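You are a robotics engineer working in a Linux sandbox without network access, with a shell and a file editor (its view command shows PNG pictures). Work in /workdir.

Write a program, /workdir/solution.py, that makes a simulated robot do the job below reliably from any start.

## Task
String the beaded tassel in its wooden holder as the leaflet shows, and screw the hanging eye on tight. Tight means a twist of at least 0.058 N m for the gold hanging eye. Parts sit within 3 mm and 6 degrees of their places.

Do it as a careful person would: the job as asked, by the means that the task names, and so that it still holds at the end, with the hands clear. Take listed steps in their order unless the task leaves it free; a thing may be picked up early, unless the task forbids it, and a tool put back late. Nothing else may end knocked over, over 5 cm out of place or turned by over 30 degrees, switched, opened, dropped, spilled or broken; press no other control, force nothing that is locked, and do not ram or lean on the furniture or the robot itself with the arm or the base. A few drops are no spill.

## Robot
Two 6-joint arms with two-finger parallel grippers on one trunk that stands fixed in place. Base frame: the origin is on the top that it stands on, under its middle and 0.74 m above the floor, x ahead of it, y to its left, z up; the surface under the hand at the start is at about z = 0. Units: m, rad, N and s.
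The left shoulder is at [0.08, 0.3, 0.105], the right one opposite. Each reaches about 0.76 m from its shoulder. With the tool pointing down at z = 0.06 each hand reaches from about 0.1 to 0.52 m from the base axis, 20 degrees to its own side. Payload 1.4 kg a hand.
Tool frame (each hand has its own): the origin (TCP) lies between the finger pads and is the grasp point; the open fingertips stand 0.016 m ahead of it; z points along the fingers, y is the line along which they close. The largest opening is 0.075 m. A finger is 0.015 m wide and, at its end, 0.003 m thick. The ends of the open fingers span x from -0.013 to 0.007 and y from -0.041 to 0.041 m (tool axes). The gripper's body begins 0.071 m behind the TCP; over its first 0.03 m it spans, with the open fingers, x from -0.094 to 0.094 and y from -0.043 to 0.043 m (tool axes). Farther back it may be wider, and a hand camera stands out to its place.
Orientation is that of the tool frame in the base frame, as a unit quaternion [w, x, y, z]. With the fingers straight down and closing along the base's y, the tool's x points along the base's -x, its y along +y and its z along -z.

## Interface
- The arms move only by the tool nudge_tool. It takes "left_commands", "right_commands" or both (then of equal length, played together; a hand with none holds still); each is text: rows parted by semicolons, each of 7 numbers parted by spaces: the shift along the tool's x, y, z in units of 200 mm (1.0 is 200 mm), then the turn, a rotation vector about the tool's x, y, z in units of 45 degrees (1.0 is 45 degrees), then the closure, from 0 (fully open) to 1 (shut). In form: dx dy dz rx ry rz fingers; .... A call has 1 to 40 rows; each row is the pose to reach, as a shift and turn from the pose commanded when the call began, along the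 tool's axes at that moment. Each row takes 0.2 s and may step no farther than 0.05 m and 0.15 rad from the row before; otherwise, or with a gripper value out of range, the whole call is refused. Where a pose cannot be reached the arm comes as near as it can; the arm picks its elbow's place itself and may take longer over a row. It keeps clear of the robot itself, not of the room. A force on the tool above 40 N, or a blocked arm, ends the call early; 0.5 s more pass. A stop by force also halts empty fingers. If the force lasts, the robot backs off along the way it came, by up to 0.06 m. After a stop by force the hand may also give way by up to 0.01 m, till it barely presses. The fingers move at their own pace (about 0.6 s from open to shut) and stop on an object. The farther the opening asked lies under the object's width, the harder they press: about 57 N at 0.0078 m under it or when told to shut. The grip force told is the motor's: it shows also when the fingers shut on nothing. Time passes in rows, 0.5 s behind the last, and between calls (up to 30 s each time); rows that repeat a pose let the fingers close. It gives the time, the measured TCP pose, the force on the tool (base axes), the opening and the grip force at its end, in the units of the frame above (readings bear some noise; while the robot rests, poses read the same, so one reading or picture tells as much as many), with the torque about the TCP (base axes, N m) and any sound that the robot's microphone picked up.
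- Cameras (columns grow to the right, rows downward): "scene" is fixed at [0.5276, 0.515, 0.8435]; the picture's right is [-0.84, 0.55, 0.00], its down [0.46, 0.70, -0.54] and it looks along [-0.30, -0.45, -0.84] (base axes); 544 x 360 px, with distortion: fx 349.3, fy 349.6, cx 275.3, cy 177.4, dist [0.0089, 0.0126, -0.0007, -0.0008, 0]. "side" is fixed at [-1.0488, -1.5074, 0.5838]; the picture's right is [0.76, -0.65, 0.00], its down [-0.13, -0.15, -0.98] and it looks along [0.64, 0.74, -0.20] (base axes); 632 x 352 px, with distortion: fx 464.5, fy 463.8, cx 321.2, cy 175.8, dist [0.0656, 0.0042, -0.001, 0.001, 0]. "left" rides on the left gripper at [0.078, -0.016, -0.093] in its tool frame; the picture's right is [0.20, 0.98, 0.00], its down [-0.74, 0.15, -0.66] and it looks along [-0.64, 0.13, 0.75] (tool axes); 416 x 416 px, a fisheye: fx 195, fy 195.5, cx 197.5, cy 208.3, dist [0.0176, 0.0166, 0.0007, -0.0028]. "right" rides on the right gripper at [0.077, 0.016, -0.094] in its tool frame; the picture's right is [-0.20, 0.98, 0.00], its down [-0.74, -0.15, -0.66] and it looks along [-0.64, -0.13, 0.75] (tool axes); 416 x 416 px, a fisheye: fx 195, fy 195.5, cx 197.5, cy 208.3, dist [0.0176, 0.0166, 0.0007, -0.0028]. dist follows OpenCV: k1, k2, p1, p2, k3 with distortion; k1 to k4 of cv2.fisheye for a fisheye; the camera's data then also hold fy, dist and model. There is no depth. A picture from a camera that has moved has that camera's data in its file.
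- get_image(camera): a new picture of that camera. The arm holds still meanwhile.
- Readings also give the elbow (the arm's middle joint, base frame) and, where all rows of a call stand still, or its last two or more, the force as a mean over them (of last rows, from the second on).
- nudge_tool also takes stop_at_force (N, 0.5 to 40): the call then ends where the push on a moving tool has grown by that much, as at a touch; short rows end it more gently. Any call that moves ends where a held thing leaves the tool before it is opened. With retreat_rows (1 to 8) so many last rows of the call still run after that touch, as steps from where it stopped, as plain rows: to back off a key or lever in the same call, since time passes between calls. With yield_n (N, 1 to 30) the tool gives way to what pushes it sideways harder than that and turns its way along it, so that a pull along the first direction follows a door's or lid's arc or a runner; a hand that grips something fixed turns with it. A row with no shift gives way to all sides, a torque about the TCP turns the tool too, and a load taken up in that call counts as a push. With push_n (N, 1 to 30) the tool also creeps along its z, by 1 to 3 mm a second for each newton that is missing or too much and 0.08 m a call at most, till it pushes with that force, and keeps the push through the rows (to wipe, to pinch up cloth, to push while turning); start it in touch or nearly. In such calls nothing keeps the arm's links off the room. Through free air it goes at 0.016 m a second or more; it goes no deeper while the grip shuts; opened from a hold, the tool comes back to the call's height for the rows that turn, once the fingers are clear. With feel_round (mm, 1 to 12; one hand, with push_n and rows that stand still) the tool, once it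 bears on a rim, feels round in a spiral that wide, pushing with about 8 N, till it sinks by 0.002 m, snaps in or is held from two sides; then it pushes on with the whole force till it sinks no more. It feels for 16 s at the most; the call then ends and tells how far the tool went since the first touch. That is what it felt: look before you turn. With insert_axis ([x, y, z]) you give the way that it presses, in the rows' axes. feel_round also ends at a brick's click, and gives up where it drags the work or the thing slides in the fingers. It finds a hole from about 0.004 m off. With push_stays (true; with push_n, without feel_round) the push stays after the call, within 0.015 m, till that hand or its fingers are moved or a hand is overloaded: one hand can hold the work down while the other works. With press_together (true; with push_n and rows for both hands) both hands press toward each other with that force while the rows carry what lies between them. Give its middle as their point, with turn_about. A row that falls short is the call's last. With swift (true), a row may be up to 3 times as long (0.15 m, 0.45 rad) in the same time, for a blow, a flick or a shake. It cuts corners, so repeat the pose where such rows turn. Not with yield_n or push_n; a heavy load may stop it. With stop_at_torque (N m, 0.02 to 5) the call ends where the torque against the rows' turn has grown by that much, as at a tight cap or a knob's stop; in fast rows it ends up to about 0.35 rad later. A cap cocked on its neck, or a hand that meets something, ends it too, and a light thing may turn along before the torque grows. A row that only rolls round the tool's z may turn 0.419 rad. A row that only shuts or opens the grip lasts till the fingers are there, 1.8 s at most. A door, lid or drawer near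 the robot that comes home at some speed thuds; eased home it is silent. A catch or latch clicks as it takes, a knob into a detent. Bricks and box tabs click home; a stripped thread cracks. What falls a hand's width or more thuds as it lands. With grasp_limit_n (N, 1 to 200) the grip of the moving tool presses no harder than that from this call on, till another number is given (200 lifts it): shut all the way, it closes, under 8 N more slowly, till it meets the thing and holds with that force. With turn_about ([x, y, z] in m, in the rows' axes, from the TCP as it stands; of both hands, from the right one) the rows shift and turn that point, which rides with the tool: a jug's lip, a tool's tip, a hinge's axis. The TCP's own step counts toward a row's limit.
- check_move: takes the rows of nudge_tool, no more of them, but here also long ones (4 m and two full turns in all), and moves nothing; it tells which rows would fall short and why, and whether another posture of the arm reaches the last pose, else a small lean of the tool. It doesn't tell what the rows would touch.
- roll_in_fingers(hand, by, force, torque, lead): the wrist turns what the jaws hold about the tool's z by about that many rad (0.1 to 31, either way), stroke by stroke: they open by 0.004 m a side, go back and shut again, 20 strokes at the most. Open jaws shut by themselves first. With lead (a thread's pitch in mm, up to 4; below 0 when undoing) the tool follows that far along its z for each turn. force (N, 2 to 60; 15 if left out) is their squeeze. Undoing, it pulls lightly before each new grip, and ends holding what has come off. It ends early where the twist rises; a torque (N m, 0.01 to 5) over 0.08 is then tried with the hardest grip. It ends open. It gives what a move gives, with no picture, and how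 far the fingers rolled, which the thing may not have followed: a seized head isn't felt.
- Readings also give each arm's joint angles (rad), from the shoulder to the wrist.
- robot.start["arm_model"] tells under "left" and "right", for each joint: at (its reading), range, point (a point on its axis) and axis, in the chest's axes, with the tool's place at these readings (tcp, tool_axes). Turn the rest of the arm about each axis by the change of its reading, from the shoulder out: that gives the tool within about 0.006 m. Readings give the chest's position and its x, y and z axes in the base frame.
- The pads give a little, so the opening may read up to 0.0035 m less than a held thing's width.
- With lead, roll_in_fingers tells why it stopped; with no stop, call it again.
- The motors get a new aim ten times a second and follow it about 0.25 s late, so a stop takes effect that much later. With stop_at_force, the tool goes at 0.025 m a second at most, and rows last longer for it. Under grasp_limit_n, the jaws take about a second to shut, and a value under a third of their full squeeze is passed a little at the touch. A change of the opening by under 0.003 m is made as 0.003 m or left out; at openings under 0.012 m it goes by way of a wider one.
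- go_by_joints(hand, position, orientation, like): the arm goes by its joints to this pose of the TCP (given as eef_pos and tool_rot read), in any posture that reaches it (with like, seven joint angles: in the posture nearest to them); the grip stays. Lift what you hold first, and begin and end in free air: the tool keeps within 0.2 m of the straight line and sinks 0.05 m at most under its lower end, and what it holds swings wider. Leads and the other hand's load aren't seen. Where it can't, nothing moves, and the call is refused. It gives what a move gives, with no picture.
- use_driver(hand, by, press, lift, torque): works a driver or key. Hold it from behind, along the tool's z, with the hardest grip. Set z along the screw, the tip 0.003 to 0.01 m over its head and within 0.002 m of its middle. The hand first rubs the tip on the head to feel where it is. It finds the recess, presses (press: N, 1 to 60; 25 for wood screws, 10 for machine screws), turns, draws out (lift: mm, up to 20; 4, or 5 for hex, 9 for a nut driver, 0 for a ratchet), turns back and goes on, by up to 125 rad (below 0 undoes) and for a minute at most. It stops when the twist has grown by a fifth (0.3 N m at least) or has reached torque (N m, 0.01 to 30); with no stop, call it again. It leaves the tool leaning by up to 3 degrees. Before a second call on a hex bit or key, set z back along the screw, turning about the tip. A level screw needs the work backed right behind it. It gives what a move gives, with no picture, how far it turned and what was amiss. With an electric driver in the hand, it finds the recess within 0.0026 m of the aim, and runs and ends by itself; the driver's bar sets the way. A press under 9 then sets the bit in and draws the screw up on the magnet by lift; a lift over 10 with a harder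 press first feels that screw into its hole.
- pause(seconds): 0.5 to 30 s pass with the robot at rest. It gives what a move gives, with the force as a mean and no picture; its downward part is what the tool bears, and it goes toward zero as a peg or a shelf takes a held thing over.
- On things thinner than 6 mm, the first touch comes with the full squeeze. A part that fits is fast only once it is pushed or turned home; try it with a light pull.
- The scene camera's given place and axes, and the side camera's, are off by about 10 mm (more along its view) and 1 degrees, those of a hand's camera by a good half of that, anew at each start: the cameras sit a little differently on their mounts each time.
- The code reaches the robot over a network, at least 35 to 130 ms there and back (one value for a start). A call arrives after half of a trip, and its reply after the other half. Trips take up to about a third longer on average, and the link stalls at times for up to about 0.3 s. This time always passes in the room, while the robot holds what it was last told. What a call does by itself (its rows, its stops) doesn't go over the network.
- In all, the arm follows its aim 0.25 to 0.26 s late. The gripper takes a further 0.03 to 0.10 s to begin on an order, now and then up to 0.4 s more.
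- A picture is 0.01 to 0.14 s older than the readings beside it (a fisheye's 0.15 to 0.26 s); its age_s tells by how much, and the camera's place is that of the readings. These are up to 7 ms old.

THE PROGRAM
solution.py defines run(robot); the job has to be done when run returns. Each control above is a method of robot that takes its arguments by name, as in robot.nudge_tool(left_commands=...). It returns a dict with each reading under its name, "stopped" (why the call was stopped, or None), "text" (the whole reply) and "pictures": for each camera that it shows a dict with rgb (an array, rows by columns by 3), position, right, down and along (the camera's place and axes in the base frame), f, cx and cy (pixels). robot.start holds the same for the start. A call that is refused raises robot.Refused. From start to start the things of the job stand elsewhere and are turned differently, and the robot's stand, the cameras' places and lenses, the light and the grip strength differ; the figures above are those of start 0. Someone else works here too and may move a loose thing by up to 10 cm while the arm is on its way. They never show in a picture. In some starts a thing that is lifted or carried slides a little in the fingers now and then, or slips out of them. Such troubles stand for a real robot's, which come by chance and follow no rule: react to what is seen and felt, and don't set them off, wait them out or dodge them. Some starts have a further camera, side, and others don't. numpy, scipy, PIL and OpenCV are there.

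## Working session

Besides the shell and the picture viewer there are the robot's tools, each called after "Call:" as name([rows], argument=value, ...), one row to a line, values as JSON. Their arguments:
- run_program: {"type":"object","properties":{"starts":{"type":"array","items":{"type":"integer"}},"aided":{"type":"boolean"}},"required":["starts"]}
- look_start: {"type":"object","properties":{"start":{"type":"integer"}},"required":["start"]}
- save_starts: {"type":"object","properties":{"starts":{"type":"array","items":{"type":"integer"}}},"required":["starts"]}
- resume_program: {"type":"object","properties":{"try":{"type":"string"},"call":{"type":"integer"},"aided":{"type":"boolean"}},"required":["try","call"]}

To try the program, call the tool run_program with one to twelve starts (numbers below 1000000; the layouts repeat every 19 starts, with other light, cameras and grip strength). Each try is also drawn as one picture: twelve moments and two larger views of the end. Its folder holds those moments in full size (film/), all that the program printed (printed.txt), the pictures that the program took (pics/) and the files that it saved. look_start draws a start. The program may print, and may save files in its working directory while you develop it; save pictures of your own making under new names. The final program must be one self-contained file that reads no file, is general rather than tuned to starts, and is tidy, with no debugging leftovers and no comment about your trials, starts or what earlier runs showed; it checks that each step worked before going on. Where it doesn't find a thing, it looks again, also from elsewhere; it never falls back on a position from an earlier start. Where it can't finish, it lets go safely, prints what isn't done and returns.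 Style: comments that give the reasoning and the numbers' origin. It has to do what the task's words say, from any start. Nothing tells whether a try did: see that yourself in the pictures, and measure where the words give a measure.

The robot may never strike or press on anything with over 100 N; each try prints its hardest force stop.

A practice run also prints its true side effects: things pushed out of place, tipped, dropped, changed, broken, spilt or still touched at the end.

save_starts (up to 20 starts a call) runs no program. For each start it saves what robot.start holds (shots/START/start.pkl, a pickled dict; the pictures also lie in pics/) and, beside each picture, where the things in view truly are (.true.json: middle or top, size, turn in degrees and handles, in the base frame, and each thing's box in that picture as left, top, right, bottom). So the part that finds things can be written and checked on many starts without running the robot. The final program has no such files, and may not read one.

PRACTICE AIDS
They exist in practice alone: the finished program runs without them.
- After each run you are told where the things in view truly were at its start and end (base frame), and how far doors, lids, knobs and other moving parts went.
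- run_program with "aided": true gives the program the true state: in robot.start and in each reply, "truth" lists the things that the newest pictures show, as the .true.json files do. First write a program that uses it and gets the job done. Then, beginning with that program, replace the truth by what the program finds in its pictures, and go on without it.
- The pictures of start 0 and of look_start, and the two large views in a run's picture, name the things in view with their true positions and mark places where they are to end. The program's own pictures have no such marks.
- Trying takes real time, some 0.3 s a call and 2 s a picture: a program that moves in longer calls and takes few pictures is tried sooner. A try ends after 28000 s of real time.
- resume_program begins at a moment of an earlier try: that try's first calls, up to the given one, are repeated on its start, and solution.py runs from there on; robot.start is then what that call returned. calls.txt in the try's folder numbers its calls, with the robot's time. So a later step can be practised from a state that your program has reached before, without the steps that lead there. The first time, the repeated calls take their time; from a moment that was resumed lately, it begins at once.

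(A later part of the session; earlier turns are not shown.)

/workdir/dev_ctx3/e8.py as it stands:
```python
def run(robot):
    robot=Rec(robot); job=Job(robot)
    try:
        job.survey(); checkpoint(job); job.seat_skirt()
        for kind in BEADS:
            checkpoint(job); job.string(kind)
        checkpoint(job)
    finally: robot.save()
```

```bash
cd /workdir/dev; cat p5_scene.py p6_plan.py
```

```text
# ---------------------------------------------------------------- what stands where

TIP_POINTS = np.array([[0, 39, 16], [0, -39, 16]]) * MM  # of the open fingers
LYING = np.array([[0.0, 0, 1], [1, 0, 0], [0, 1, 0]])  # a part's axis along the base's x


@dataclass(eq=False)
class Sighting:
    view: View
    kind: Kind
    pose: Pose  # in the camera's axes, so that it gains from every later calibration
    worth: float

    def on_table(self):
        """The pose where the line of sight meets the part's height: better than its apparent size tells."""
        pose, eye = self.view.camera @ self.pose, self.view.camera.at
        axes = about(UP, bearing(pose.axes[:, 2])) @ LYING if abs(pose.axes[2, 2]) < 0.5 else np.eye(3)
        return Pose(eye + (pose.at - eye) * (self.kind.height - eye[2]) / (pose.at[2] - eye[2]), axes)


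@dataclass(eq=False)
class Thing:
    kind: Kind
    pose: Pose
    sightings: list = field(default_factory=list)
    gone: bool = False  # taken or moved: its old place still serves the calibration

    @property
    def lying(self):
        return abs(self.pose.axes[2, 2]) < 0.5

    @property
    def worth(self):
        return sum(sighting.worth for sighting in self.sightings)


def colour_masks(view):
    image = cv2.GaussianBlur(view.image, (0, 0), 0.7)
    light = image.mean(-1)
    warm, yellow = ((image[..., k] - image[..., k + 1]) / (3 * light + 0.15) for k in (0, 1))
    grey = (abs(warm) < 0.06) & (abs(yellow) < 0.06)
    # Each bound lies about halfway between that colour's values and the nearest other's.
    return {"gold": (yellow > 0.09) & (warm > 0) & (warm < 0.75 * yellow), "red": warm > 0.25,
            "green": (warm < -0.08) & (yellow > 0.06), "white": grey & (light > 1.25), "black": grey & (light < 0.5),
            "wood": (yellow > 0.05) & (warm > 0.8 * yellow) & (warm < 0.25), "table": grey & (abs(light - 0.9) < 0.4)}


def on_bench(at):
    return -0.05 < at[0] < 0.62 and -0.45 < at[1] < 0.62


def recognise(view, masks, kind, centre, area=None):
    """Try one kind of part on a blob of its colour, or without an area where the part is expected."""
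    at = view.on_level(centre, kind.height)
    distance = length(at - view.camera.at)
    if not on_bench(at) or distance > 0.6:
        return None
    if kind is EYE:
        guesses = [Pose(at, about(UP, yaw) @ LYING) for yaw in np.arange(8) * math.pi / 4]
        guesses = [guess.shifted(-5 * MM * guess.axes[:, 2]) for guess in guesses]
    else:
        guesses = [Pose(at, about(UP, yaw)) for yaw in (np.arange(4) * math.pi / 4 if kind is HOLDER else [0.0])]
    body = guesses[0](np.concatenate([piece.points for piece in kind.shape if piece.tint == kind.tint]))
    full = cv2.contourArea(cv2.convexHull(np.float32(view.project(body))))
    if area and not (0.2 if kind is WHITE else 0.35) < area / max(full, 1) < 1.6:  # white is grey on its shady side
        return None
    reach = float(np.clip(round(0.25 * math.sqrt(full)), 3, 12))
    tilt = np.array([1.5, 1.5, 20 if len(guesses) > 1 else 1.5]) * DEG
    best = None
    for guess in guesses:
        fit = view.fit(kind.shape, guess, 0.08 * distance, tilt, (reach, (reach + 2) // 2, 2, 2))
        # By its apparent size it has to be about as far off as the table is.
        score = fit.support - 1.5 * abs(math.log(length(fit.pose.at - view.camera.at) / distance))
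        if fit.seen > 0.6 and score > 0.55 and (best is None or score > best[0]):
            best = score, fit
    if best is None:
        return None
    score, fit = best
    # A real part has table round it; its likeness on the leaflet has paper.
    points, normals, tints = view.outline(kind.shape, fit.pose)
    points, normals = fit.pose(points[tints == kind.tint]), normals[tints == kind.tint]
    around = (view.project(points) + 3.5 * normals)[view.visible(points, 4 * MM)]
    if len(around) < 6 or view.sample(np.float32(masks["table"]), around).mean() < 0.4:
        return None
    worth = (score - 0.5) * 2 * fit.seen * min(1, math.sqrt(full) / 25)
    return Sighting(view, kind, view.camera.inverse() @ fit.pose, worth)


def detect(view, kinds):
    """The parts that stand on the table in a picture."""
    masks, found = colour_masks(view), []
    for tint in sorted({kind.tint for kind in kinds}):
        _, _, stats, centres = cv2.connectedComponentsWithStats(np.uint8(masks[tint]))
        for area, centre in zip(stats[1:, cv2.CC_STAT_AREA], centres[1:]):
            if area > 20 and view.visible(view.on_level(centre[None], 10 * MM))[0]:
                tries = [recognise(view, masks, kind, centre, area) for kind in kinds if kind.tint == tint]
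                found += sorted(filter(None, tries), key=lambda sighting: sighting.worth)[-1:]
    return found


class Scene:
    """The map of the table. The same sightings calibrate the arms, whose readings are some degrees off."""

    def __init__(self, hands):
        self.hands, self.views, self.things, self.tips = hands, [], [], {}
        self.kinds = list(KINDS)  # those that may still stand on the table
        self.leaflet = None

    def find_fingertips(self, view):
        hand = view.hand
        tool, view.blockers = view.camera @ hand.camera(hand.flaws).inverse(), view.blockers[1:]
        fit = view.fit(fingertips(hand.gap), tool, 6 * MM, 0.6 * DEG, (14, 8, 4, 2, 2))
        view.blockers.insert(0, (fit.pose, gripper(round(hand.gap / MM))))
        if fit.support > 0.7:
            self.tips.setdefault(hand, []).append(view.camera.local(fit.pose(TIP_POINTS)))

    def note(self, view, gate=12 * MM, expected=None):
        """Enter what a picture shows, and return those things."""
        self.views.append(view)
        things = [self.enter(sighting, gate) for sighting in detect(view, self.kinds)]
        if expected and expected not in things:  # in the gripper's shadow its colour may not stand out
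            sighting = recognise(view, colour_masks(view), expected.kind, view.project(expected.pose.at))
            things += [self.enter(sighting, gate)] if sighting else []
        return things

    def enter(self, sighting, gate):
        pose = sighting.on_table()
        gate += 0.02 * length(sighting.pose.at)
        same = [thing for thing in self.standing(sighting.kind) if length(thing.pose.at - pose.at) < gate]
        if not same:
            same = [Thing(sighting.kind, pose)]
            self.things.append(same[0])
        same[0].sightings.append(sighting)
        return same[0]

    def regroup(self, gate):
        sightings = [sighting for thing in self.things for sighting in thing.sightings]
        self.things = []
        for sighting in sorted(sightings, key=lambda sighting: -sighting.worth):
            self.enter(sighting, gate)

    def standing(self, kind):
        """What may be parts of this kind, the surest first."""
        return sorted((thing for thing in self.things if thing.kind is kind and not thing.gone),
                      key=lambda thing: -thing.worth)

    def cameras(self, hand, views, flaws):
        q, play = np.array([view.q for view in views]), np.array([view.play for view in views])
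        tool, mount = hand.place(q - play + hand.bend(q, flaws), flaws), hand.camera(flaws)
        return tool.at + tool.axes @ mount.at, tool.axes @ mount.axes

    def calibrate(self, rounds=2):
        """Adjust both arms' flaws and the things' places till all lines of sight agree."""
        things = [thing for thing in self.things if len(thing.sightings) > 1]
        each = len(USUAL_FLAWS)
        count = 2 * each + 2 * len(things)
        for _ in range(rounds):
            knowledge, pull = np.eye(count), np.zeros(count)  # in units of FLAW_SPREAD, and of m for the places
            for number, hand in enumerate(self.hands):
                own = slice(each * number, each * (number + 1))
                pull[own] = (USUAL_FLAWS - hand.flaws) / FLAW_SPREAD
                rates, misses = self.misses(hand, things, own, count)
                weight = np.repeat(1 / (1 + (misses ** 2).sum(1) / 6), 3)
                knowledge += rates.T * weight @ rates
                pull -= rates.T * weight @ misses.ravel()
            step = np.linalg.solve(knowledge, pull)
            for hand, change in zip(self.hands, step[:2 * each].reshape(2, -1)):
                hand.flaws = hand.flaws + change * FLAW_SPREAD
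            for thing, change in zip(things, step[2 * each:].reshape(-1, 2)):
                thing.pose = thing.pose.shifted([*change, 0])
        for hand in self.hands:
            views = [view for view in self.views if view.hand is hand]
            for view, at, axes in zip(views, *self.cameras(hand, views, hand.flaws)) if views else ():
                view.camera = Pose(at, axes)

    def misses(self, hand, things, own, count):
        """By how many standard deviations one hand's sightings miss their things, and the derivatives of that."""
        pairs = [(k, sighting) for k, thing in enumerate(things) for sighting in thing.sightings
                 if sighting.view.hand is hand]
        tips = np.median(self.tips[hand], axis=0)
        which = np.array([k for k, _ in pairs], int)
        places = np.array([thing.pose.at for thing in things]).reshape(-1, 3)[which]
        seen = np.array([sighting.pose.at for _, sighting in pairs]).reshape(-1, 3)
        distance, sight = length(seen)[:, None], unit(seen)
        across = np.hypot(0.5 * MM, 0.002 * distance)  # the gears' play, and 0.4 px

        def miss(flaws, shift):
            fingers = (hand.camera(flaws).local(TIP_POINTS) - tips) / (0.3 * MM)
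            if not pairs:
                return fingers
            at, axes = self.cameras(hand, [sighting.view for _, sighting in pairs], flaws)
            local = apply(np.swapaxes(axes, 1, 2), places + shift - at)
            size = np.log(length(local)[:, None] / distance) / 0.08  # the apparent size tells little
            return np.vstack([(unit(local) - sight) * distance / across + sight * size, fingers])

        base = miss(hand.flaws, 0)
        rates = np.zeros(base.shape + (count,))
        rates[..., own] = np.stack([miss(hand.flaws + 1e-3 * step, 0) - base for step in np.diag(FLAW_SPREAD)], -1) / 1e-3
        for axis, step in enumerate((X, Y)):
            rates[np.arange(len(pairs)), :, count - 2 * (len(things) - which) + axis] = (miss(hand.flaws, 1e-5 * step) - base)[:-2] / 1e-5
        return rates.reshape(-1, count), base

    def find_leaflet(self):
        """Find the 0.42 m long foot of the bright card on a plan of the table, and put a wedge there."""
        cell = 5 * MM
        plan = np.stack(np.meshgrid(np.arange(0.2, 0.9, cell), np.arange(-0.7, 0.8, cell), [0.0], indexing="ij"), -1)
        spots = plan.reshape(-1, 3)
        total, count = np.zeros(len(spots)), np.full(len(spots), 0.5)
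        for view in self.views:
            clear = view.visible(spots)
            light = view.sample(view.image.min(-1), view.project(plan[:, :, 0])).ravel()
            total += clear * np.clip(light - 1, 0, 0.4)
            count += clear
        bright = np.float32(total / count).reshape(plan.shape[:2])
        best = -1.0, None
        for yaw in np.arange(-40, 41, 2) * DEG:
            behind, along, _ = np.moveaxis(np.insert(np.mgrid[-50:51, -50:51].transpose(1, 2, 0), 2, 0, -1) * cell
                                           @ about(UP, yaw), -1, 0)
            near = (abs(behind) < 0.02) & (abs(along) < 0.21)
            match = cv2.filter2D(bright, -1, np.float32(near * np.sign(behind)) / near.sum())
            if match.max() > best[0]:
                best = match.max(), Pose(spots[match.argmax()], about(UP, yaw))
        self.leaflet = Piece(best[1](block((0, 0, 190, -215, 215), (265, 70, 190, -215, 215)).points))


# ---------------------------------------------------------------- getting about

# The scene camera's mast stands between the arms.
MAST = [(0, 0, 20, 52), (0, 0, 70, 45)] + [(-0.15 * z, 0, z, 25) for z in range(110, 600, 35)]
# The gripper as balls, for the other arm to keep away from.
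GRIPPER_BALLS = ([(0, y, 6, 13) for y in (-36, -18, 0, 18, 36)]
                 + [(x, y, z, radius) for y in (-36, -12, 12, 36)
                    for x, z, radius in ((-12, -16, 20), (-10, -44, 20), (-42, -46, 20))]
                 + [(x, y, -76, 19) for x in (-81, -56, -31, -6) for y in (-30, 0, 30)]
                 + [(-44, 0, z, 34) for z in (-105, -130, -155)])
ROOM = 20 * MM  # kept free round the arms on their way: they cut corners, and the map is good to some mm only
JOINT_COST = np.array([1, 1, 1, 0.6, 0.4, 0.2])


def placed(balls, pose):
    balls = np.array(balls, float) * MM
    return np.column_stack([pose(balls[:, :3]), balls[:, 3]])


class Planner:
    def __init__(self, scene):
        self.scene = scene
        self.built = np.zeros((0, 4))  # the tassel as far as it stands
        self.random = np.random.default_rng(0)

    def obstacles(self, hand, without, other):
        balls = [placed(thing.kind.balls, thing.pose) for thing in self.scene.things
                 if not thing.gone and thing.worth > 0.6 and thing not in without]
        balls += [placed(MAST, Pose(np.zeros(3)))] + ([] if self in without else [self.built])
        balls.append(placed([(0, 0, z, 55) for z in (-75, -25)], Pose(hand.other.arm.base)))
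        if other is not None:
            balls += [np.column_stack(hand.other.balls(other)), placed(GRIPPER_BALLS, hand.other.place(other))]
        return np.vstack(balls)

    def clearance(self, hand, links, gap, without=(), other=None, floor=True):
        """The room round the hand and its arm in each posture; below zero where a joint cannot go there.
        The other arm counts if its posture is given."""
        room = np.full(len(links), -1.0)
        fine = hand.slack(links) > 0.045  # friction makes the command lead by up to 0.04 rad
        if not fine.any():
            return room
        tool, (centres, radii) = hand.place(links[fine]), hand.balls(links[fine])
        balls, pieces = self.obstacles(hand, without, other), gripper(round(gap / MM))
        local = (balls[:, :3] - tool.at[:, None]) @ tool.axes
        corners = tool.at[:, None] + np.vstack([piece.points for piece in pieces]) @ np.swapaxes(tool.axes, 1, 2)
        rooms = [piece.distance(local) - balls[:, 3] for piece in pieces]
        rooms.append((length(centres[:, :, None] - balls[:, :3]) - balls[:, 3]).min(-1) - radii)
        rooms.append(corners[:, 0 if floor else 16:, 2])  # without the floor, the fingertips may touch the table
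        rooms.append((centres[..., 2] - radii)[:, :3 if not floor else None])
        # The robot itself keeps its camera some 0.1 m from the axis of the arm's foot.
        foot = centres[:, :1] - hand.arm.base
        rooms.append(np.hypot(length(foot[..., :2]), np.maximum(foot[..., 2], 0)) - 75 * MM)
        if self.scene.leaflet:
            rooms += [self.scene.leaflet.distance(corners), self.scene.leaflet.distance(centres) - radii]
        room[fine] = np.concatenate(rooms, axis=1).min(1)
        return room

    def route(self, hand, goal):
        """Corners of a short free way in joint space. Random postures serve as waypoints; only ways tried are checked."""
        ends = np.array([hand.links, goal])
        at_ends = np.maximum(self.clearance(hand, ends, hand.gap, other=hand.other.links), -0.03)

        def free(links):
            # Near its ends the way needs no more room than they have.
            away = length((links[:, None] - ends) * JOINT_COST)
            needed = np.minimum(ROOM, (at_ends - 1.5 * MM + 0.04 * away).min(1))
            return (self.clearance(hand, links, hand.gap, other=hand.other.links) > needed) | (away.min(1) < 0.02)

        def between(a, b):
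            return np.linspace(a, b, int(length((b - a) * JOINT_COST) / 0.03) + 2)

        for count, spread in ((0, 0), (300, 0.25), (500, 0.45)):
            drawn = (ends[0] + np.clip(self.random.uniform(-0.3, 1.3, (count, 1)), 0, 1) * (ends[1] - ends[0])
                     + self.random.normal(0, spread, (count, 6)) * self.random.uniform(0.3, 1.3, (count, 1)))
            nodes = np.vstack([ends, drawn[free(drawn)][:120]]) if count else ends
            cost = length((nodes[:, None] - nodes) * JOINT_COST) + 0.15  # a corner costs time, too
            checked = set()
            for _ in range(400):
                distance, before = dijkstra(cost, indices=1, return_predecessors=True)
                if np.isinf(distance[0]):
                    break
                way = [0]
                while way[-1] != 1:
                    way.append(before[way[-1]])
                legs = list(zip(way, way[1:]))
                blocked = next((leg for leg in legs if leg not in checked
                                and not free(between(*nodes[list(leg)])).all()), None)
                checked.update(legs[:legs.index(blocked)] if blocked else legs)
                if not blocked:
                    if hand.allowed(np.vstack([between(*nodes[list(leg)]) for leg in legs])):
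                        return list(nodes[way[1:]])
                    blocked = max(legs, key=lambda leg: cost[leg])
                cost[blocked] = cost[blocked[::-1]] = np.inf
        return None

    def travel(self, hand, goals, cost=(0,), tries=5):
        """Go to the cheapest of these postures that can be got to, and return its number; None if there is none."""
        for k in np.argsort(cost)[:tries]:
            corners = self.route(hand, goals[k]) if np.isfinite(cost[k]) else None
            say('   no route', hand.name, k, cost[k]) if corners is None and np.isfinite(cost[k]) else None  #D
            if corners:
                try:
                    hand.sweep(corners)
                    return k
                except Dropped:
                    raise
                except Setback as setback:
                    print(setback)
        return None
```

```bash
cd /workdir/dev; sed -n 1,330p p7_job.py
```

```text
# ---------------------------------------------------------------- taking parts from the table

# Postures (degrees) that keep the whole hand above the skirt's rod. Between them, the two hand cameras see each
# place within reach twice, and every joint turns, which the calibration needs.
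SURVEY = np.array([[-30, -15, 85, 80, 90, 50], [-10, -15, 85, 80, 105, -40], [20, -10, 85, 80, 105, -100],
                   [40, -20, 90, 80, 90, 0], [50, -20, 90, 80, 75, 50], [20, -5, 80, 80, 75, 100]]) * DEG
PARK = np.array([-10, -20, 85, 75, 90, 0]) * DEG
HOVER = 45 * MM
HEADINGS = np.arange(-180, 180, 10) * DEG
GRIP = 15  # N: ample for parts of some tens of grams


@dataclass
class Load:
    kind: Kind
    pose: Pose  # in the tool's axes
    lying: bool  # how it was on the table
    width: float  # the gap that it leaves between the fingers


def grid(*axes):
    return (values.ravel() for values in np.meshgrid(*axes))


def grasp_pose(kind, at, heading, lean):
    """The tool's pose that has a part between the middles of the pads. Place and heading may be arrays."""
    axes = tool_axes(heading, lean)
    if kind is SKIRT:
        return Pose(at + 0.112 * UP - axes @ np.array([-2, 0, 8]) * MM, axes)
    # The tips reach 7 mm under the part's middle, or nearly to the table. A pad's middle line runs 21 degrees
    # off the tool's z, from the middle of the tip.
    under = min(7 * MM, at[..., 2].min() - 0.7 * MM)
    corner = 5.4 * MM * abs(math.sin(lean))
    back = (under - corner) / math.cos(lean - 21 * DEG) * np.array([math.sin(21 * DEG), 0, math.cos(21 * DEG)])
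    return Pose(at - axes @ (np.array([0.6, 0, 16]) * MM - back), axes)


def tool_poses(load, at, axes):
    """The tool's poses that bring the load to these places and axes."""
    axes = axes @ load.axes.T
    return Pose(at - axes @ load.at, axes)


def table_axes(heading, lying):
    return about(UP, heading) @ (LYING if lying else np.eye(3))


def best_lean(lying):
    """A part that lies has to be turned up by 90 degrees, and the wrist turns best short of level."""
    return (-10 if lying else 20) * DEG


def opening(kind):
    return 30 * MM if kind is SKIRT else 2 * kind.radius + 18 * MM


def run_ahead(free):
    """For each heading, for how many steps clockwise from it the way is free."""
    return np.cumprod([np.roll(free, k) for k in range(13)], axis=0).sum(0) - 1


def fuse(evidence):
    """The three vectors that agree best with the evidence. What disagrees with the rest counts less and less."""
    rates = np.array([np.kron(unknowns, np.eye(3)) for unknowns, _, _ in evidence])
    values = np.array([value for _, value, _ in evidence])
    weights, trust = np.linalg.inv([spread for _, _, spread in evidence]), np.ones(len(evidence))
    for _ in range(8):
        weighted = np.swapaxes(rates, 1, 2) @ weights * trust[:, None, None]
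        solution = np.linalg.solve((weighted @ rates).sum(0), apply(weighted, values).sum(0))
        misses = values - rates @ solution
        trust = 1 / (1 + (misses * apply(weights, misses)).sum(1) / 6)
    return solution.reshape(3, 3)


class Job:
    def __init__(self, robot):
        self.robot = robot  #D
        self.hands = left, right = Hand(robot, "left"), Hand(robot, "right")
        left.other, right.other = right, left
        self.scene = Scene(self.hands)
        self.planner = Planner(self.scene)
        self.holder = self.skirt = None
        self.strung = []

    def survey(self):
        for hand in self.hands:
            # Straight up first, as the skirt may stand close by. Higher up the wrist has to lean outward.
            start = hand.tool
            hand.drive([hand.solve(Pose(start.at + rise * UP, about(-Y, 4 * (rise - 0.02)) @ start.axes))
                        for rise in np.arange(1, 8) * 0.02])
            hand.sweep([PARK])
        for hand in self.hands:
            for posture in SURVEY:
                hand.sweep([posture])
                view = hand.look()
                self.scene.find_fingertips(view)
                self.scene.note(view, 40 * MM)
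            hand.sweep([PARK])
        for gate in (25, 12):
            self.scene.calibrate(4)
            self.scene.regroup(gate * MM)
        self.scene.calibrate()
        self.scene.find_leaflet()
        self.holder = self.find(HOLDER)

    def watch(self, hand, expected=None):
        """Take a picture and learn from it. Returns the things that it shows."""
        things = self.scene.note(hand.look(), expected=expected)
        self.scene.calibrate()
        return things

    def make_way(self, hand):
        if length(hand.links - PARK) > 0.2:
            self.planner.travel(hand, [PARK])

    def find(self, kind):
        """A part of this kind. If the map has none, both cameras go over the table again, then lower and closer."""
        x, y = grid([0.2, 0.32, 0.44], np.arange(-0.4, 0.55, 0.15))
        lookouts = [(hand, [posture]) for hand in self.hands for posture in SURVEY]
        for spot in np.column_stack([x, y, np.full(len(x), 0.1)]):
            hand = self.hands[int(spot[1] < 0)]
            axes = tool_axes(bearing(spot - hand.arm.base) + np.array([0, -40, 40]) * DEG, 25 * DEG)
            lookouts.append((hand, hand.solve(Pose(spot, axes))))
        for hand, postures in lookouts:
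            if self.scene.standing(kind):
                return self.scene.standing(kind)[0]
            self.make_way(hand.other)
            hand.grip(OPEN)
            room = self.planner.clearance(hand, np.array(postures), OPEN, other=hand.other.links)
            if self.planner.travel(hand, postures, np.where(room > ROOM, -room, np.inf)) is not None:
                self.watch(hand)
        raise Setback(f"the {kind.name} is nowhere to be seen")

    @property
    def top(self):
        """The top of the last part on the rod, above the skirt's origin."""
        return SKIRT_TOP + sum(2 * kind.height for kind in self.strung)

    def goal(self, kind):
        """Where a part's origin is when it is about to go in or on, and where it is let go."""
        if kind is SKIRT:
            seated = np.array([*self.holder.pose.at[:2], SEAT + SKIRT.height])
            return seated + 47 * MM * UP, seated
        tip = self.skirt([0, 0, ROD_TIP])
        if kind is EYE:
            return tip + 19 * MM * UP, tip
        return tip + (kind.height + 13 * MM) * UP, tip - min(30 * MM, ROD_TIP - self.top - kind.height) * UP

    def deliveries(self, hand, kind, load, gap):
        """The cost of each way to turn about the tassel's axis when bringing a load there, and the postures."""
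        above, below = (hand.solve(tool_poses(load, at, about(UP, HEADINGS))) for at in self.goal(kind))
        room = np.minimum(*(self.planner.clearance(hand, links, gap, (self.planner, self.holder), floor=False)
                            for links in (above, below)))
        cost = abs(above[:, 4] - math.pi / 2) + 0.5 * abs(above[:, 5]) + 4 * np.maximum(0.15 - hand.slack(above), 0)
        if kind is EYE:  # it has to be turned clockwise from there, the farther the better
            steps = np.minimum(run_ahead(room > 10 * MM), 10)
            return np.where(steps > 5, cost / 10 + (10 - steps) / 4, np.inf), above
        return np.where(room > 10 * MM, cost, np.inf), above

    def reach(self, hand, poses, gap, without=()):
        """The cost of going straight down to each of these poses at the table."""
        low, high = hand.solve(poses), hand.solve(poses.shifted(HOVER * UP))
        room = np.minimum(*(self.planner.clearance(hand, links, gap, without, floor=False) for links in (low, high)))
        cost = (0.5 * abs(low[:, 4] - math.pi / 2) + 0.3 * abs(low[:, 5]) + 100 * np.maximum(15 * MM - room, 0)
                + 3 * np.maximum(0.2 - hand.slack(low), 0))
        return np.where(room > 4 * MM, cost, np.inf)

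    def onward(self, hand, kind, at, lean, lying):
        """The cost of delivering a part that was taken with this lean; 10 if that cannot be done."""
        load = grasp_pose(kind, at, 0.0, lean).inverse() @ Pose(at, table_axes(0.0, lying))
        return min(self.deliveries(hand, kind, load, opening(kind))[0].min(), 10)

    def grasps(self, thing):
        """Ways to take a part, the best first: (cost, hand, heading, lean). From 10 on, it cannot be delivered so."""
        found, kind, at = [], thing.kind, thing.pose.at
        headings = bearing(thing.pose.axes[:, 2]) + np.array([0, math.pi]) if thing.lying else HEADINGS
        for hand, lean in itertools.product(self.hands, np.arange(-25, 46, 5) * DEG):
            cost = self.reach(hand, grasp_pose(kind, at, headings, lean), opening(kind), [thing])
            if np.isfinite(cost).any():
                onward = np.full(len(cost), self.onward(hand, kind, at, lean, thing.lying))
                if kind is EYE:
                    onward[1:] = 10  # its ring has to point away from the camera
                cost += onward + abs(lean - best_lean(thing.lying))
                found += [(cost[k], hand, headings[k], lean) for k in np.flatnonzero(np.isfinite(cost))]
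        return sorted(found, key=lambda grasp: grasp[0])

    def hover(self, thing):
        """Bring the best hand above a part. Returns the hand with its heading and lean."""
        grasps = self.grasps(thing)
        for _ in range(8):
            if not grasps:
                break
            cost, hand, heading, lean = grasps[0]
            say(thing.kind.name, hand.name, 'cost %.2f heading %.0f lean %.0f' % (cost, heading / DEG, lean / DEG))  #D
            self.make_way(hand.other)
            hand.grip(opening(thing.kind))
            above = grasp_pose(thing.kind, thing.pose.at, heading, lean).shifted(HOVER * UP)
            if self.planner.travel(hand, [hand.solve(above)]) is not None:
                return hand, heading, lean
            grasps = [grasp for grasp in grasps if grasp[1] is not hand
                      or abs(wrap(grasp[2] - heading)) + abs(grasp[3] - lean) > 12 * DEG]
        thing.gone = thing.worth < 1  # a doubtful sighting in an awkward place is likely to be something else
        raise Setback(f"there is no way to the {thing.kind.name}")

    def pick(self, kind):
        """Take a part from the table, and return the hand that has it."""
        for _ in range(6):
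            thing = self.find(kind)
            hand, heading, lean = self.hover(thing)
            if thing not in self.watch(hand, thing):
                say('  not seen', thing.worth)  #D
                thing.gone = True
                continue
            seen = thing.sightings[-1].on_table()
            if thing.lying:
                heading += wrap(2 * (bearing(seen.axes[:, 2]) - heading)) / 2
            if kind is not EYE:
                seen.axes = table_axes(heading, thing.lying)
            goal = grasp_pose(kind, seen.at, heading, lean)
            if self.planner.clearance(hand, hand.solve(goal)[None], hand.gap, [thing], floor=False)[0] < 0:
                say('  crowded')  #D
                continue  # the picture has shown something new beside it
            hand.move(goal.shifted(7 * MM * UP))
            hand.home_in(0 * UP, goal.at, 1 * MM)  # on the table the fingertips would stick
            miss = hand.move(goal, 0.003, free=False)
            hand.grip(0, GRIP)
            thing.gone = True
            width = 3 * MM if kind is SKIRT else 2 * kind.radius
            say('  seen-map', (seen.at - thing.pose.at) / MM, 'miss', miss / MM, hand.force, 'gap', hand.gap / MM)  #D
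            if abs(hand.gap - width) > min(0.5 * width, 3.5 * MM):
                hand.grip(opening(kind))
                hand.shift(HOVER * UP)
                self.watch(hand)
                continue
            hand.load = Load(kind, hand.tool.inverse() @ seen, thing.lying, hand.gap)
            hand.shift((60 * MM if kind is SKIRT else HOVER) * UP)
            return hand
        raise Setback(f"the {kind.name} could not be taken")

    def put_down(self, hand):
        """Put the load down where, and turned so that, a hand can take it anew and deliver it."""
        kind, lying, gap = hand.load.kind, hand.load.lying, opening(hand.load.kind)
        x, y, heading = grid(np.arange(0.2, 0.41, 0.04), np.arange(-0.3, 0.35, 0.04), HEADINGS[::2])
        at = np.column_stack([x, y, np.full(len(x), kind.radius if lying else kind.height)])
        puts = tool_poses(hand.load.pose, at, table_axes(heading, lying))
        cost = self.reach(hand, puts, gap) + length(at - hand.tool.at)
        fine = np.isfinite(cost)
        cost[fine] += np.min([self.reach(taker, grasp_pose(kind, at[fine], heading[fine], lean), gap)
                              + self.onward(taker, kind, at[0], lean, lying)
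                              for taker in self.hands for lean in best_lean(lying) + np.array([0, 10]) * DEG], axis=0)
        self.make_way(hand.other)
        k = self.planner.travel(hand, hand.solve(puts.shifted(HOVER * UP)), cost)
        if k is None:
            raise Setback(f"there is no place to put the {kind.name} down")
        say('  relay', at[k], heading[k] / DEG, cost[k])  #D
        put = Pose(puts.at[k], puts.axes[k])
        hand.move(put.shifted(8 * MM * UP))
        hand.move(put.shifted(-1 * MM * UP), 0.003, free=False)
        hand.grip(gap)
        self.scene.things.append(Thing(kind, Pose(at[k], table_axes(heading[k], lying))))
        hand.move(put.shifted(HOVER * UP))
        self.watch(hand, self.scene.things[-1])

    def fetch(self, kind):
        """Bring a part above its place, by way of the table if it needs another hand or grip. Returns the hand."""
        for _ in range(4):
            hand = next((hand for hand in self.hands if hand.load), None) or self.pick(kind)
            cost, above = self.deliveries(hand, kind, hand.load.pose, hand.gap)
            self.make_way(hand.other)
            if self.planner.travel(hand, above, cost) is not None:
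                return hand
            self.put_down(hand)
        raise Setback(f"no hand can bring the {kind.name} to the holder")

    # ------------------------------------------------------------ stringing

    def stack(self):
        """The strung parts and the rod above them, with the origin at the rod's tip."""
        pieces, height = [], SKIRT_TOP - ROD_TIP
        for kind in self.strung:
            pieces += [piece.raised(height + kind.height) for piece in kind.shape]
            height += 2 * kind.height
        return pieces + [rod(self.top).raised(-ROD_TIP)]

    @property
    def tip(self):
        return self.skirt.shifted(ROD_TIP * UP)

    def observe(self, watcher, target):
        """Post a hand where its camera sees the target at right angles to the other's."""
        heading, lean, back = grid(HEADINGS, np.array([35, 45, 55]) * DEG, [0.09, 0.11, 0.14, 0.18])
        axes = tool_axes(heading, lean)
        links = watcher.solve(Pose(target + back[:, None] * unit(axes @ watcher.mount.at) + 0.015 * UP, axes))
        room = self.planner.clearance(watcher, links, OPEN, other=watcher.other.links)
        across = abs(np.sin(heading - bearing(target - watcher.other.tool(watcher.other.mount.at))))
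        cost = 10 * back - 2 * across + 0.3 * abs(links[:, 4] - math.pi / 2) + abs(lean - 45 * DEG)
        watcher.grip(OPEN)
        k = self.planner.travel(watcher, links, np.where(room > 25 * MM, cost, np.inf), tries=8)
        say('  watcher', k is not None and '%.0f %.0f %.2f across %.2f' % (heading[k] / DEG, lean[k] / DEG, back[k], across[k]))  #D

    def compare(self, hand, point, shape, guess, spot):
        """From both cameras: where a point of the load lies in the tool's axes, and where a spot on something else is.

        The unknowns are those two places and the offset between the two arms' calibrations. Each piece of evidence
        tells the sum of some of them, with a covariance.
        """
        # The load lies where it was taken, to 1 mm or so, unless it has slid down in the fingers.
        evidence = [((1, 0, 0), (hand.tool @ hand.load.pose)(point), np.diag([1.2 * MM, 1.2 * MM, 2.5 * MM]) ** 2),
                    ((0, 1, 0), guess(spot), np.eye(3) * (20 * MM) ** 2),
                    ((0, 0, 1), np.zeros(3), np.eye(3) * (5 * MM) ** 2)]

        def learn(unknowns, fit, part, origin=0):
            if fit.support > 0.5:
                # Along the line of sight only the apparent size tells, which blur and shade falsify by some per cent.
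                sight = fit.pose(part) - view.camera.at
                spread = fit.spread_at(part) + np.outer(sight, sight) * 0.03 ** 2 + np.eye(3) * (0.25 * MM) ** 2
                evidence.append((unknowns, fit.pose(part) - origin, spread))
            return fit.support > 0.5

        for looker in (hand, hand.other):
            view, tool, foreign = looker.look(), hand.tool, int(looker is not hand)
            if foreign:
                own, (_, pieces) = view.blockers
                view.blockers = [own]
                fingers = view.fit(fingertips(hand.gap), tool, 3.5 * MM, 1 * DEG)
                if learn((0, 0, 1), fingers, 10 * MM * UP, tool(10 * MM * UP)):
                    tool = fingers.pose
                view.blockers.append((tool, pieces))
                say('    fingers %.2f/%.2f' % (fingers.support, fingers.seen), (tool.at - hand.tool.at) / MM, end='')  #D
            load = view.fit(hand.load.kind.shape, tool @ hand.load.pose, 3 * MM, 2 * DEG)
```

```bash
cd /workdir/dev; sed -n 331,570p p7_job.py; cat e8.py; cat dbg.py; cat ex.py
```

```text
            view.blockers.append((load.pose, hand.load.kind.shape))
            fixed = view.fit(shape, guess, 5 * MM, 1.5 * DEG)
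            learn((1, 0, foreign), load, point)
            learn((0, 1, foreign), fixed, spot)
            say('    [%d] %s load %.2f/%.2f' % (view.n, looker.name[0], load.support, load.seen), tool.local(load.pose.at) / MM, 'fixed %.2f/%.2f' % (fixed.support, fixed.seen), fixed.pose(spot) / MM, 'd', (fixed.pose(spot) - load.pose(point)) / MM)  #D
        if not any(unknowns[1] for unknowns, _, _ in evidence[3:]):
            raise Setback(f"neither camera sees where the {hand.load.kind.name} goes")
        held, target, _ = fuse(evidence)
        say('   way', (target - held) / MM, 'slid', (hand.tool.local(held) - hand.load.pose(point)) / MM, tr(self.robot, hand.load.kind, hand.tool.at))  #D
        return hand.tool.local(held), target

    def insert(self, hand, foot, shape, guess, spot, depth):
        """Centre the load's foot over a spot and lower it that far past it. Returns whether it went."""
        height = None
        for attempt in range(6):
            held, target = self.compare(hand, foot, shape, guess, spot)
            # Only the first pictures, from higher up, show the spot's height well.
            height = target[2] = target[2] if height is None else height
            way = target + 7 * MM * UP - hand.tool(held)
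            if length(way[:2]) < 0.9 * MM and attempt:
                break
            if abs(way[2]) > 3 * MM or length(way[:2]) > 3 * MM:
                hand.shift(way, 0.004)
            hand.home_in(held, target + 7 * MM * UP)
        start = hand.tool
        short = hand.shift((height - depth - hand.tool(held)[2]) * UP, 0.002, free=False)
        held, target = self.compare(hand, foot, shape, guess, spot)
        way = target - hand.tool(held)
        say('   inserted', short / MM, hand.force, way / MM)  #D
        return start, way

    def seat_skirt(self):
        hand = self.fetch(SKIRT)
        self.observe(hand.other, self.holder.pose.at + 0.04 * UP)
        start, way = self.insert(hand, -SKIRT.height * UP, HOLDER.shape, self.holder.pose, (RIM - HOLDER.height) * UP, 10 * MM)
        if way[2] < 5 * MM:
            hand.move(start.shifted(5 * MM * UP))
            raise Setback("the skirt caught on the holder's rim")
        hand.shift((way[2] - RIM + SEAT - 2 * MM) * UP, 0.004, free=False)
        hand.grip(opening(SKIRT))
        self.skirt = Pose(self.goal(SKIRT)[1])
        self.planner.built = placed(SKIRT.balls, self.skirt)
        self.scene.kinds.remove(SKIRT)
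        hand.back_off(0.05, 0.02)
        self.inspect()

    def inspect(self):
        for hand in self.hands:
            view = hand.look()
            fit = view.fit(self.stack(), self.tip, 5 * MM, 1.5 * DEG)
            last = view.fit(self.stack()[-2:-1] if self.strung else self.stack(), fit.pose, 1.5 * MM, 0.5 * DEG, (3, 2))
            say('   inspect [%d] %s %.2f/%.2f last %.2f/%.2f' % (view.n, hand.name[0], fit.support, fit.seen, last.support, last.seen), (fit.pose.at - self.tip.at) / MM, fit.pose.axes[:2, 2] / DEG, tr(self.robot, (self.strung or [SKIRT])[-1], self.skirt.at))  #D

    def string(self, kind):
        hand = self.fetch(kind)
        self.observe(hand.other, self.tip.at)
        start, way = self.insert(hand, -kind.height * UP, self.stack(), self.tip, 0 * UP, 11 * MM)
        if way[2] < 6 * MM or length(way[:2]) > 4 * MM:
            hand.move(start.shifted(5 * MM * UP))
            raise Setback(f"the {kind.name} missed the rod")
        # Down as far as the gripper clears the rod's tip; the bead slides the rest of the way.
        with contextlib.suppress(Setback):
            hand.shift((way[2] - min(60 * MM, ROD_TIP - self.top - 2 * MM)) * UP, 0.004, free=False)
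        hand.grip(opening(kind))
        ball = (0, 0, (self.top + kind.height) / MM, kind.radius / MM)
        self.planner.built = np.vstack([self.planner.built, placed([ball], self.skirt)])
        self.strung.append(kind)
        if kind not in BEADS[len(self.strung):]:
            self.scene.kinds.remove(kind)
        hand.back_off(0.04, 0.03)
        self.inspect()

    # ------------------------------------------------------------ the hanging eye

    def start_eye(self):
        """Set the eye on the rod's end and give it the first part of a turn."""
        hand = self.fetch(EYE)
        start = bearing((hand.tool @ hand.load.pose).axes[:, 0])
        yaws = start - np.arange(11) * 10 * DEG
        links = hand.solve(tool_poses(hand.load.pose, self.tip.at, about(UP, yaws)))
        room = self.planner.clearance(hand, links, hand.gap, (self.planner, self.holder), hand.other.links)
        steps = np.cumprod(room[1:] > 8 * MM).sum()
        stroke = Stroke(hand, hand.load.pose, start, yaws[max(steps, 2)], self.tip.at)
        stroke.rehearse(self.stack(), 19 * MM)
        self.observe(hand.other, self.tip.at)
        above, way = self.insert(hand, -EYE_BARREL * UP, self.stack(), self.tip, 0 * UP, 7 * MM)
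        checkpoint(self)  #D
        if way[2] < 1.5 * MM or length(way[:2]) > 4 * MM:
            hand.move(above.shifted(5 * MM * UP))
            raise Setback("the eye missed the rod's end")
        self.make_way(hand.other)
        stroke.grip = hand.load.pose
        stroke.tops += hand.tool(stroke.grip.at) - stroke.tops[0]
        stroke.turn(stroke.start, stroke.end, -1.5 * MM, free=False)
        hand.grip(50 * MM)
        state(self.robot, hand, 'started')  #D
        self.planner.built = np.vstack([self.planner.built, placed(EYE.balls, self.tip.shifted(2 * MM * UP))])
        hand.back_off(0.04, 0.02)

    def plan_screwing(self):
        """Who holds the skirt from which side, so that the other hand has the longest stroke; the best first."""
        plans, own = [], (self.planner, self.holder)
        for holder in self.hands:
            turner = holder.other
            holds = holder.solve(tool_poses(SKIRT_GRIP, self.skirt([0, 0, HOLD_HEIGHT]), about(UP, HEADINGS)))
            arc = turner.solve(tool_poses(EYE_GRIP, self.tip.at, about(UP, HEADINGS)))
            room = self.planner.clearance(holder, holds, 60 * MM, own)
            for k in np.flatnonzero((room > 0) & (holder.slack(holds) > 0.1)):
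                clear = self.planner.clearance(turner, arc, 50 * MM, own, holds[k])
                steps = run_ahead((clear > 15 * MM) & (turner.slack(arc) > 0.12))
                start = HEADINGS[steps.argmax()]
                end = start - steps.max() * 10 * DEG
                apart = min(abs(wrap(np.array([start, end]) - HEADINGS[k])).min(), 80 * DEG)
                if steps.max() > 3:
                    cost = 0.5 * abs(holds[k, 4] - math.pi / 2) - 3 * (start - end) - apart
                    plans.append((cost, holder, HEADINGS[k], start, end))
        return sorted(plans, key=lambda plan: plan[0])

    def hold_skirt(self, hand, heading):
        """Close a hand on the skirt just above the cup. Returns whether it got there."""
        def grasp(holder):
            return tool_poses(SKIRT_GRIP, holder(0 * UP) + (self.skirt.at[2] + HOLD_HEIGHT - HOLDER.height) * UP, about(UP, heading))

        self.make_way(hand.other)
        hand.grip(60 * MM)
        holder = self.holder.pose
        if self.planner.travel(hand, [hand.solve(grasp(holder).shifted(0.02 * UP - 0.045 * level(heading)))]) is None:
            return False
        for attempt in range(5):
            fit = hand.look().fit(HOLDER.shape, holder, 4 * MM, 1.5 * DEG)
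            if fit.support > 0.5:
                holder = Pose(fit.pose([0, 0, 0.04]) - 0.04 * UP, holder.axes)
            way = grasp(holder).at - hand.tool.at
            say('   hold %.2f/%.2f' % (fit.support, fit.seen), way / MM, hand.force)  #D
            if length(way) > 4 * MM:
                hand.move(grasp(holder), 0.006)
            elif length(way[:2]) > 1 * MM:
                hand.home_in(0 * UP, grasp(holder).at, 0.6 * MM, 0.5)
            else:
                break
        hand.grip(0, 30)
        say('   gap', hand.gap / MM)  #D
        if not 26 * MM < hand.gap < 37 * MM:
            hand.grip(60 * MM)
            hand.back_off(0.045, 0.02)
            return False
        return True

    def twist(self):
        """The torque that the hands put on the tassel against each other, about its axis."""
        return [hand.torque[2] + np.cross(hand.tool.at - self.skirt.at, hand.force)[2] for hand in self.hands]

    def tighten_eye(self):
        for cost, holder, heading, start, end in self.plan_screwing()[:6]:
            say('  plan', holder.name, cost, heading / DEG, start / DEG, end / DEG)  #D
            if self.hold_skirt(holder, heading):
                break
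        else:
            raise Setback("no hand can hold the skirt")
        hand = holder.other
        stroke = Stroke(hand, EYE_GRIP, start, end, self.tip.at)
        hand.grip(50 * MM)
        if self.planner.travel(hand, [hand.solve(stroke.pose(start, 45 * MM))]) is None:
            raise Setback("there is no way to the eye")
        stroke.sight(0, self.stack())
        hand.move(stroke.pose(start, EYE_RISE))
        stroke.rehearse(self.stack(), EYE_RISE)
        checkpoint(self)  #D
        force, sign = 20, 1 if hand.name == "right" else -1
        for count in range(50):
            stroke.sight(0, self.stack())
            hand.home_in(0 * UP, stroke.pose(start, EYE_RISE).at, 0.8 * MM, 0.7)
            hand.grip(0, force)
            if hand.gap < 12 * MM:
                raise Setback("the eye is not on the rod")
            twists = []
            marks = np.linspace(start, end, 2 if force == 20 else 7)
            for here, there in zip(marks, marks[1:]):
                stroke.turn(here, there, EYE_RISE - 1.5 * MM, free=False)
                twists.append(sign * np.diff(self.twist())[0] / 2)
                if twists[-1] > 0.24:
                    break
            gap = hand.gap
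            hand.grip(36 * MM)
            state(self.robot, hand, 'stroke %d' % count, (np.round(twists, 2), 'open %.2f' % (sign * np.diff(self.twist())[0] / 2), gap, (stroke.tops[0] * 1e3).round(1)))  #D
            if twists[-1] > 0.24:
                break
            if twists[-1] > 0.07:
                force = 200
            stroke.turn(there, start, EYE_RISE)
        hand.grip(50 * MM)
        hand.shift(45 * MM * UP)
        self.make_way(hand)
        holder.grip(60 * MM)
        holder.back_off(0.045, 0.02)
        self.make_way(holder)


EYE_BARREL = 6.2 * MM  # half its height
EYE_RISE = 1.5 * MM  # of the grip above the rod's tip: the pads have the eye's barrel, and clear the bead under it
EYE_GRIP = Pose(np.array([0.5, 0, 11]) * MM, tool_axes(0.0, 65 * DEG).T)
HOLD_HEIGHT = 7 * MM
SKIRT_GRIP = Pose(np.array([0, 0, 13]) * MM, tool_axes(0.0, 66 * DEG).T)


class Stroke:
    """A hand's arc about the tassel's axis, clockwise from start to end. The arm's calibration changes by some mm
    along it, so the hand's own camera notes where the rod's tip seems to be at both ends and halfway."""

    def __init__(self, hand, grip, start, end, tip):
        self.hand, self.grip, self.start, self.end = hand, grip, start, end
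        self.marks, self.tops = np.linspace(start, end, 3), np.tile(tip, (3, 1))

    def pose(self, yaw, rise):
        tip = np.power.outer(yaw, [2, 1, 0]) @ np.polyfit(self.marks, self.tops, 2)
        return tool_poses(self.grip, tip + rise * UP, about(UP, yaw))

    def turn(self, here, there, rise, free=True):
        yaws = np.linspace(here, there, int(abs(there - here) / (7 * DEG)) + 2)[1:]
        self.hand.drive(self.hand.solve(self.pose(yaws, rise)), free=free)

    def sight(self, mark, stack):
        fit = self.hand.look().fit(stack, Pose(self.tops[mark]), 5 * MM, 2 * DEG)
        say('   sight %d %.2f/%.2f' % (mark, fit.support, fit.seen), (fit.pose.at - self.tops[mark]) / MM, fit.pose.axes[:2, 2] / DEG) if fit.support < 0.7 or length(fit.pose.at - self.tops[mark]) > 2 * MM else 0  #D
        if fit.support > 0.5:
            self.tops[mark] = fit.pose.at

    def rehearse(self, stack, rise):
        """Go along the arc and back without touching anything."""
        for mark, yaw in enumerate(self.marks):
            if mark:
                self.tops[mark:] = self.tops[mark - 1]
                self.turn(self.marks[mark - 1], yaw, rise)
            self.sight(mark, stack)
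        self.turn(self.end, self.start, rise)


def steps(job):
    return [job.seat_skirt]+[functools.partial(job.string,k) for k in BEADS]+[job.start_eye,job.tighten_eye]
def run(robot):
    robot=Rec(robot)
    if RESUME: job=restore(robot,'/workdir/runs/'+RESUME)
    else: job=Job(robot); job.survey(); job.done=0; report(robot,job.scene) if robot.truth else 0
    try:
        for step in steps(job)[job.done:]:
            checkpoint(job)
            for k in range(3):
                try: step(); break
                except Setback as e: print('SETBACK [%d]'%robot.n,e)
            else: print('GAVE UP'); return
            job.done+=1
        print('ALL DONE')
    finally: robot.save()
import pickle as _pk
np.set_printoptions(precision=2,suppress=True,linewidth=190)
class Rec:
    """Records pictures and replies of a development run."""
    def __init__(s,robot): s.r=robot; s.start=robot.start; s.Refused=robot.Refused; s.log=[]; s.moves=[]; s.last=robot.start; s.truth=robot.start.get('truth'); s.n=0; s.tag=''
    def __getattr__(s,name):
        def call(**kw):
            r=getattr(s.r,name)(**kw); s.n+=1
            if r.get('truth'): s.truth=r['truth']+[t for t in s.truth or [] if t['name'] not in [u['name'] for u in r['truth']]]
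            if name=='get_image' and kw['camera']=='scene': pass
            elif name=='get_image': s.log.append(dict(n=s.n,tag=s.tag,cam=kw['camera'],pic=r['pictures'][kw['camera']],truth=r.get('truth'),read={k:v for k,v in s.last.items() if k not in('pictures','truth','text')}))
            elif 'time' in r:
                s.last=r; s.moves.append(dict(n=s.n,name=name,**{k:v for k,v in r.items() if k not in('pictures','truth','text')}))
                if r.get('stopped'): print('   [%d] STOP'%s.n,r['stopped'][:200])
                for line in r['text'].split('\n'):
                    if 'sound' in line.lower() or 'hear' in line.lower(): print('   [%d]'%s.n,line[:200])
            return r
        return call
    def true(s,name,near=None):
        T=[t for t in s.truth if name in t['name']]
        if near is not None: T.sort(key=lambda t:np.linalg.norm(np.array(t['centre'])-near))
        return T[0] if T else None
    def save(s,**kw): _pk.dump(dict(log=s.log,moves=s.moves,drives=DRIVES,start=s.start,**kw),open('log.pkl','wb'))
_look=Hand.look
def _logged_look(self):
    v=_look(self); e=self.robot.log[-1]; e.update(q=self.q,play=self.play,gap=self.gap,oq=self.other.q,oplay=self.other.play,ogap=self.other.gap,flaws=self.flaws,oflaws=self.other.flaws,mount=(self.mount.at,self.mount.axes)); v.n=self.robot.n; return v
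Hand.look=_logged_look
def report(robot,scene):
    T=robot.start.get('truth') or []
    for th in scene.things:
        if th.gone: continue
        c=[t for t in T if t['name']==th.kind.name]; off=th.pose([0,0,0.0095]) if th.kind is EYE else th.pose.at
        say('  %-17s n=%d w=%.1f'%(th.kind.name,len(th.sightings),th.worth),th.pose.at[:2]*1e3,min(((off-t['centre'])[:2]*1e3 for t in c),key=length) if c else '')
def tr(robot,kind,near):
    t=robot.true(kind.name,near) if robot.truth else None
    return t and 'TRUE %s tilt %s yaw %s'%(t['centre'],t['tilt'],t['yaw'])
def say(*a,**k): print(*a,**k,file=_LOG); _LOG.flush()
_LOG=open('log.txt','w')
_print=print
def print(*a,**k):
    _print(*a,**k)
    if 'file' not in k: _print(*a,**k,file=_LOG)
def _rebuild(name): return object.__new__(globals()[name])
class _P(_pk.Pickler):
    def persistent_id(s,o):
        if isinstance(o,Kind): return ('kind',o.name)
        if isinstance(o,Rec): return ('robot','')
        if isinstance(o,type) and globals().get(o.__name__) is o and o.__name__ in('Job','Hand','Scene','Planner','Thing','Sighting','Pose','View','Piece','Kinematics','Load','Stroke'): return ('class',o.__name__)
        if isinstance(o,np.ndarray) and o.ndim==3 and o.shape[0]>300: return ('none','')
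def checkpoint(job):
    with open('state_%d.pkl'%(job.robot.n+job.robot.base),'wb') as f: _P(f).dump(job)
    say('CHECKPOINT',job.robot.n+job.robot.base,'t=%.0f'%job.robot.last['time'])
def restore(robot,path):
    class U(_pk.Unpickler):
        def persistent_load(s,p): return {'kind':lambda:next(k for k in KINDS if k.name==p[1]),'robot':lambda:robot,'class':lambda:globals()[p[1]],'none':lambda:None}[p[0]]()
    robot.base=int(path.split('_')[-1][:-4]); return U(open(path,'rb')).load()
Rec.base=0
_drive=Hand.drive; _send=Hand.send
def _logged_drive(self,path,closure=None,free=True):
    e=dict(n=self.robot.n,hand=self.name,q0=self.q,l0=self.links,path=np.array(path),extra=self.extra_lead.copy(),free=free,load=self.load and self.load.kind.name)
    _drive(self,path,closure,free); e.update(q1=self.q,l1=self.links,aim=self.arm.inverse(self.aim.at,self.aim.axes),w=self.weight(self.q)); DRIVES.append(e)
Hand.drive=_logged_drive; DRIVES=[]
def state(robot,hand,tag,extra=''):
    if not robot.truth: say(tag,extra); return
    robot.get_image(camera='scene'); e,s=robot.true('eye'),robot.true('skirt')
    say(tag,'eye',e['centre'],e['tilt'],'sk',s['centre'][2],s['yaw'],'rel',round(wrap((e['yaw']-s['yaw'])*DEG)/DEG),extra)
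```

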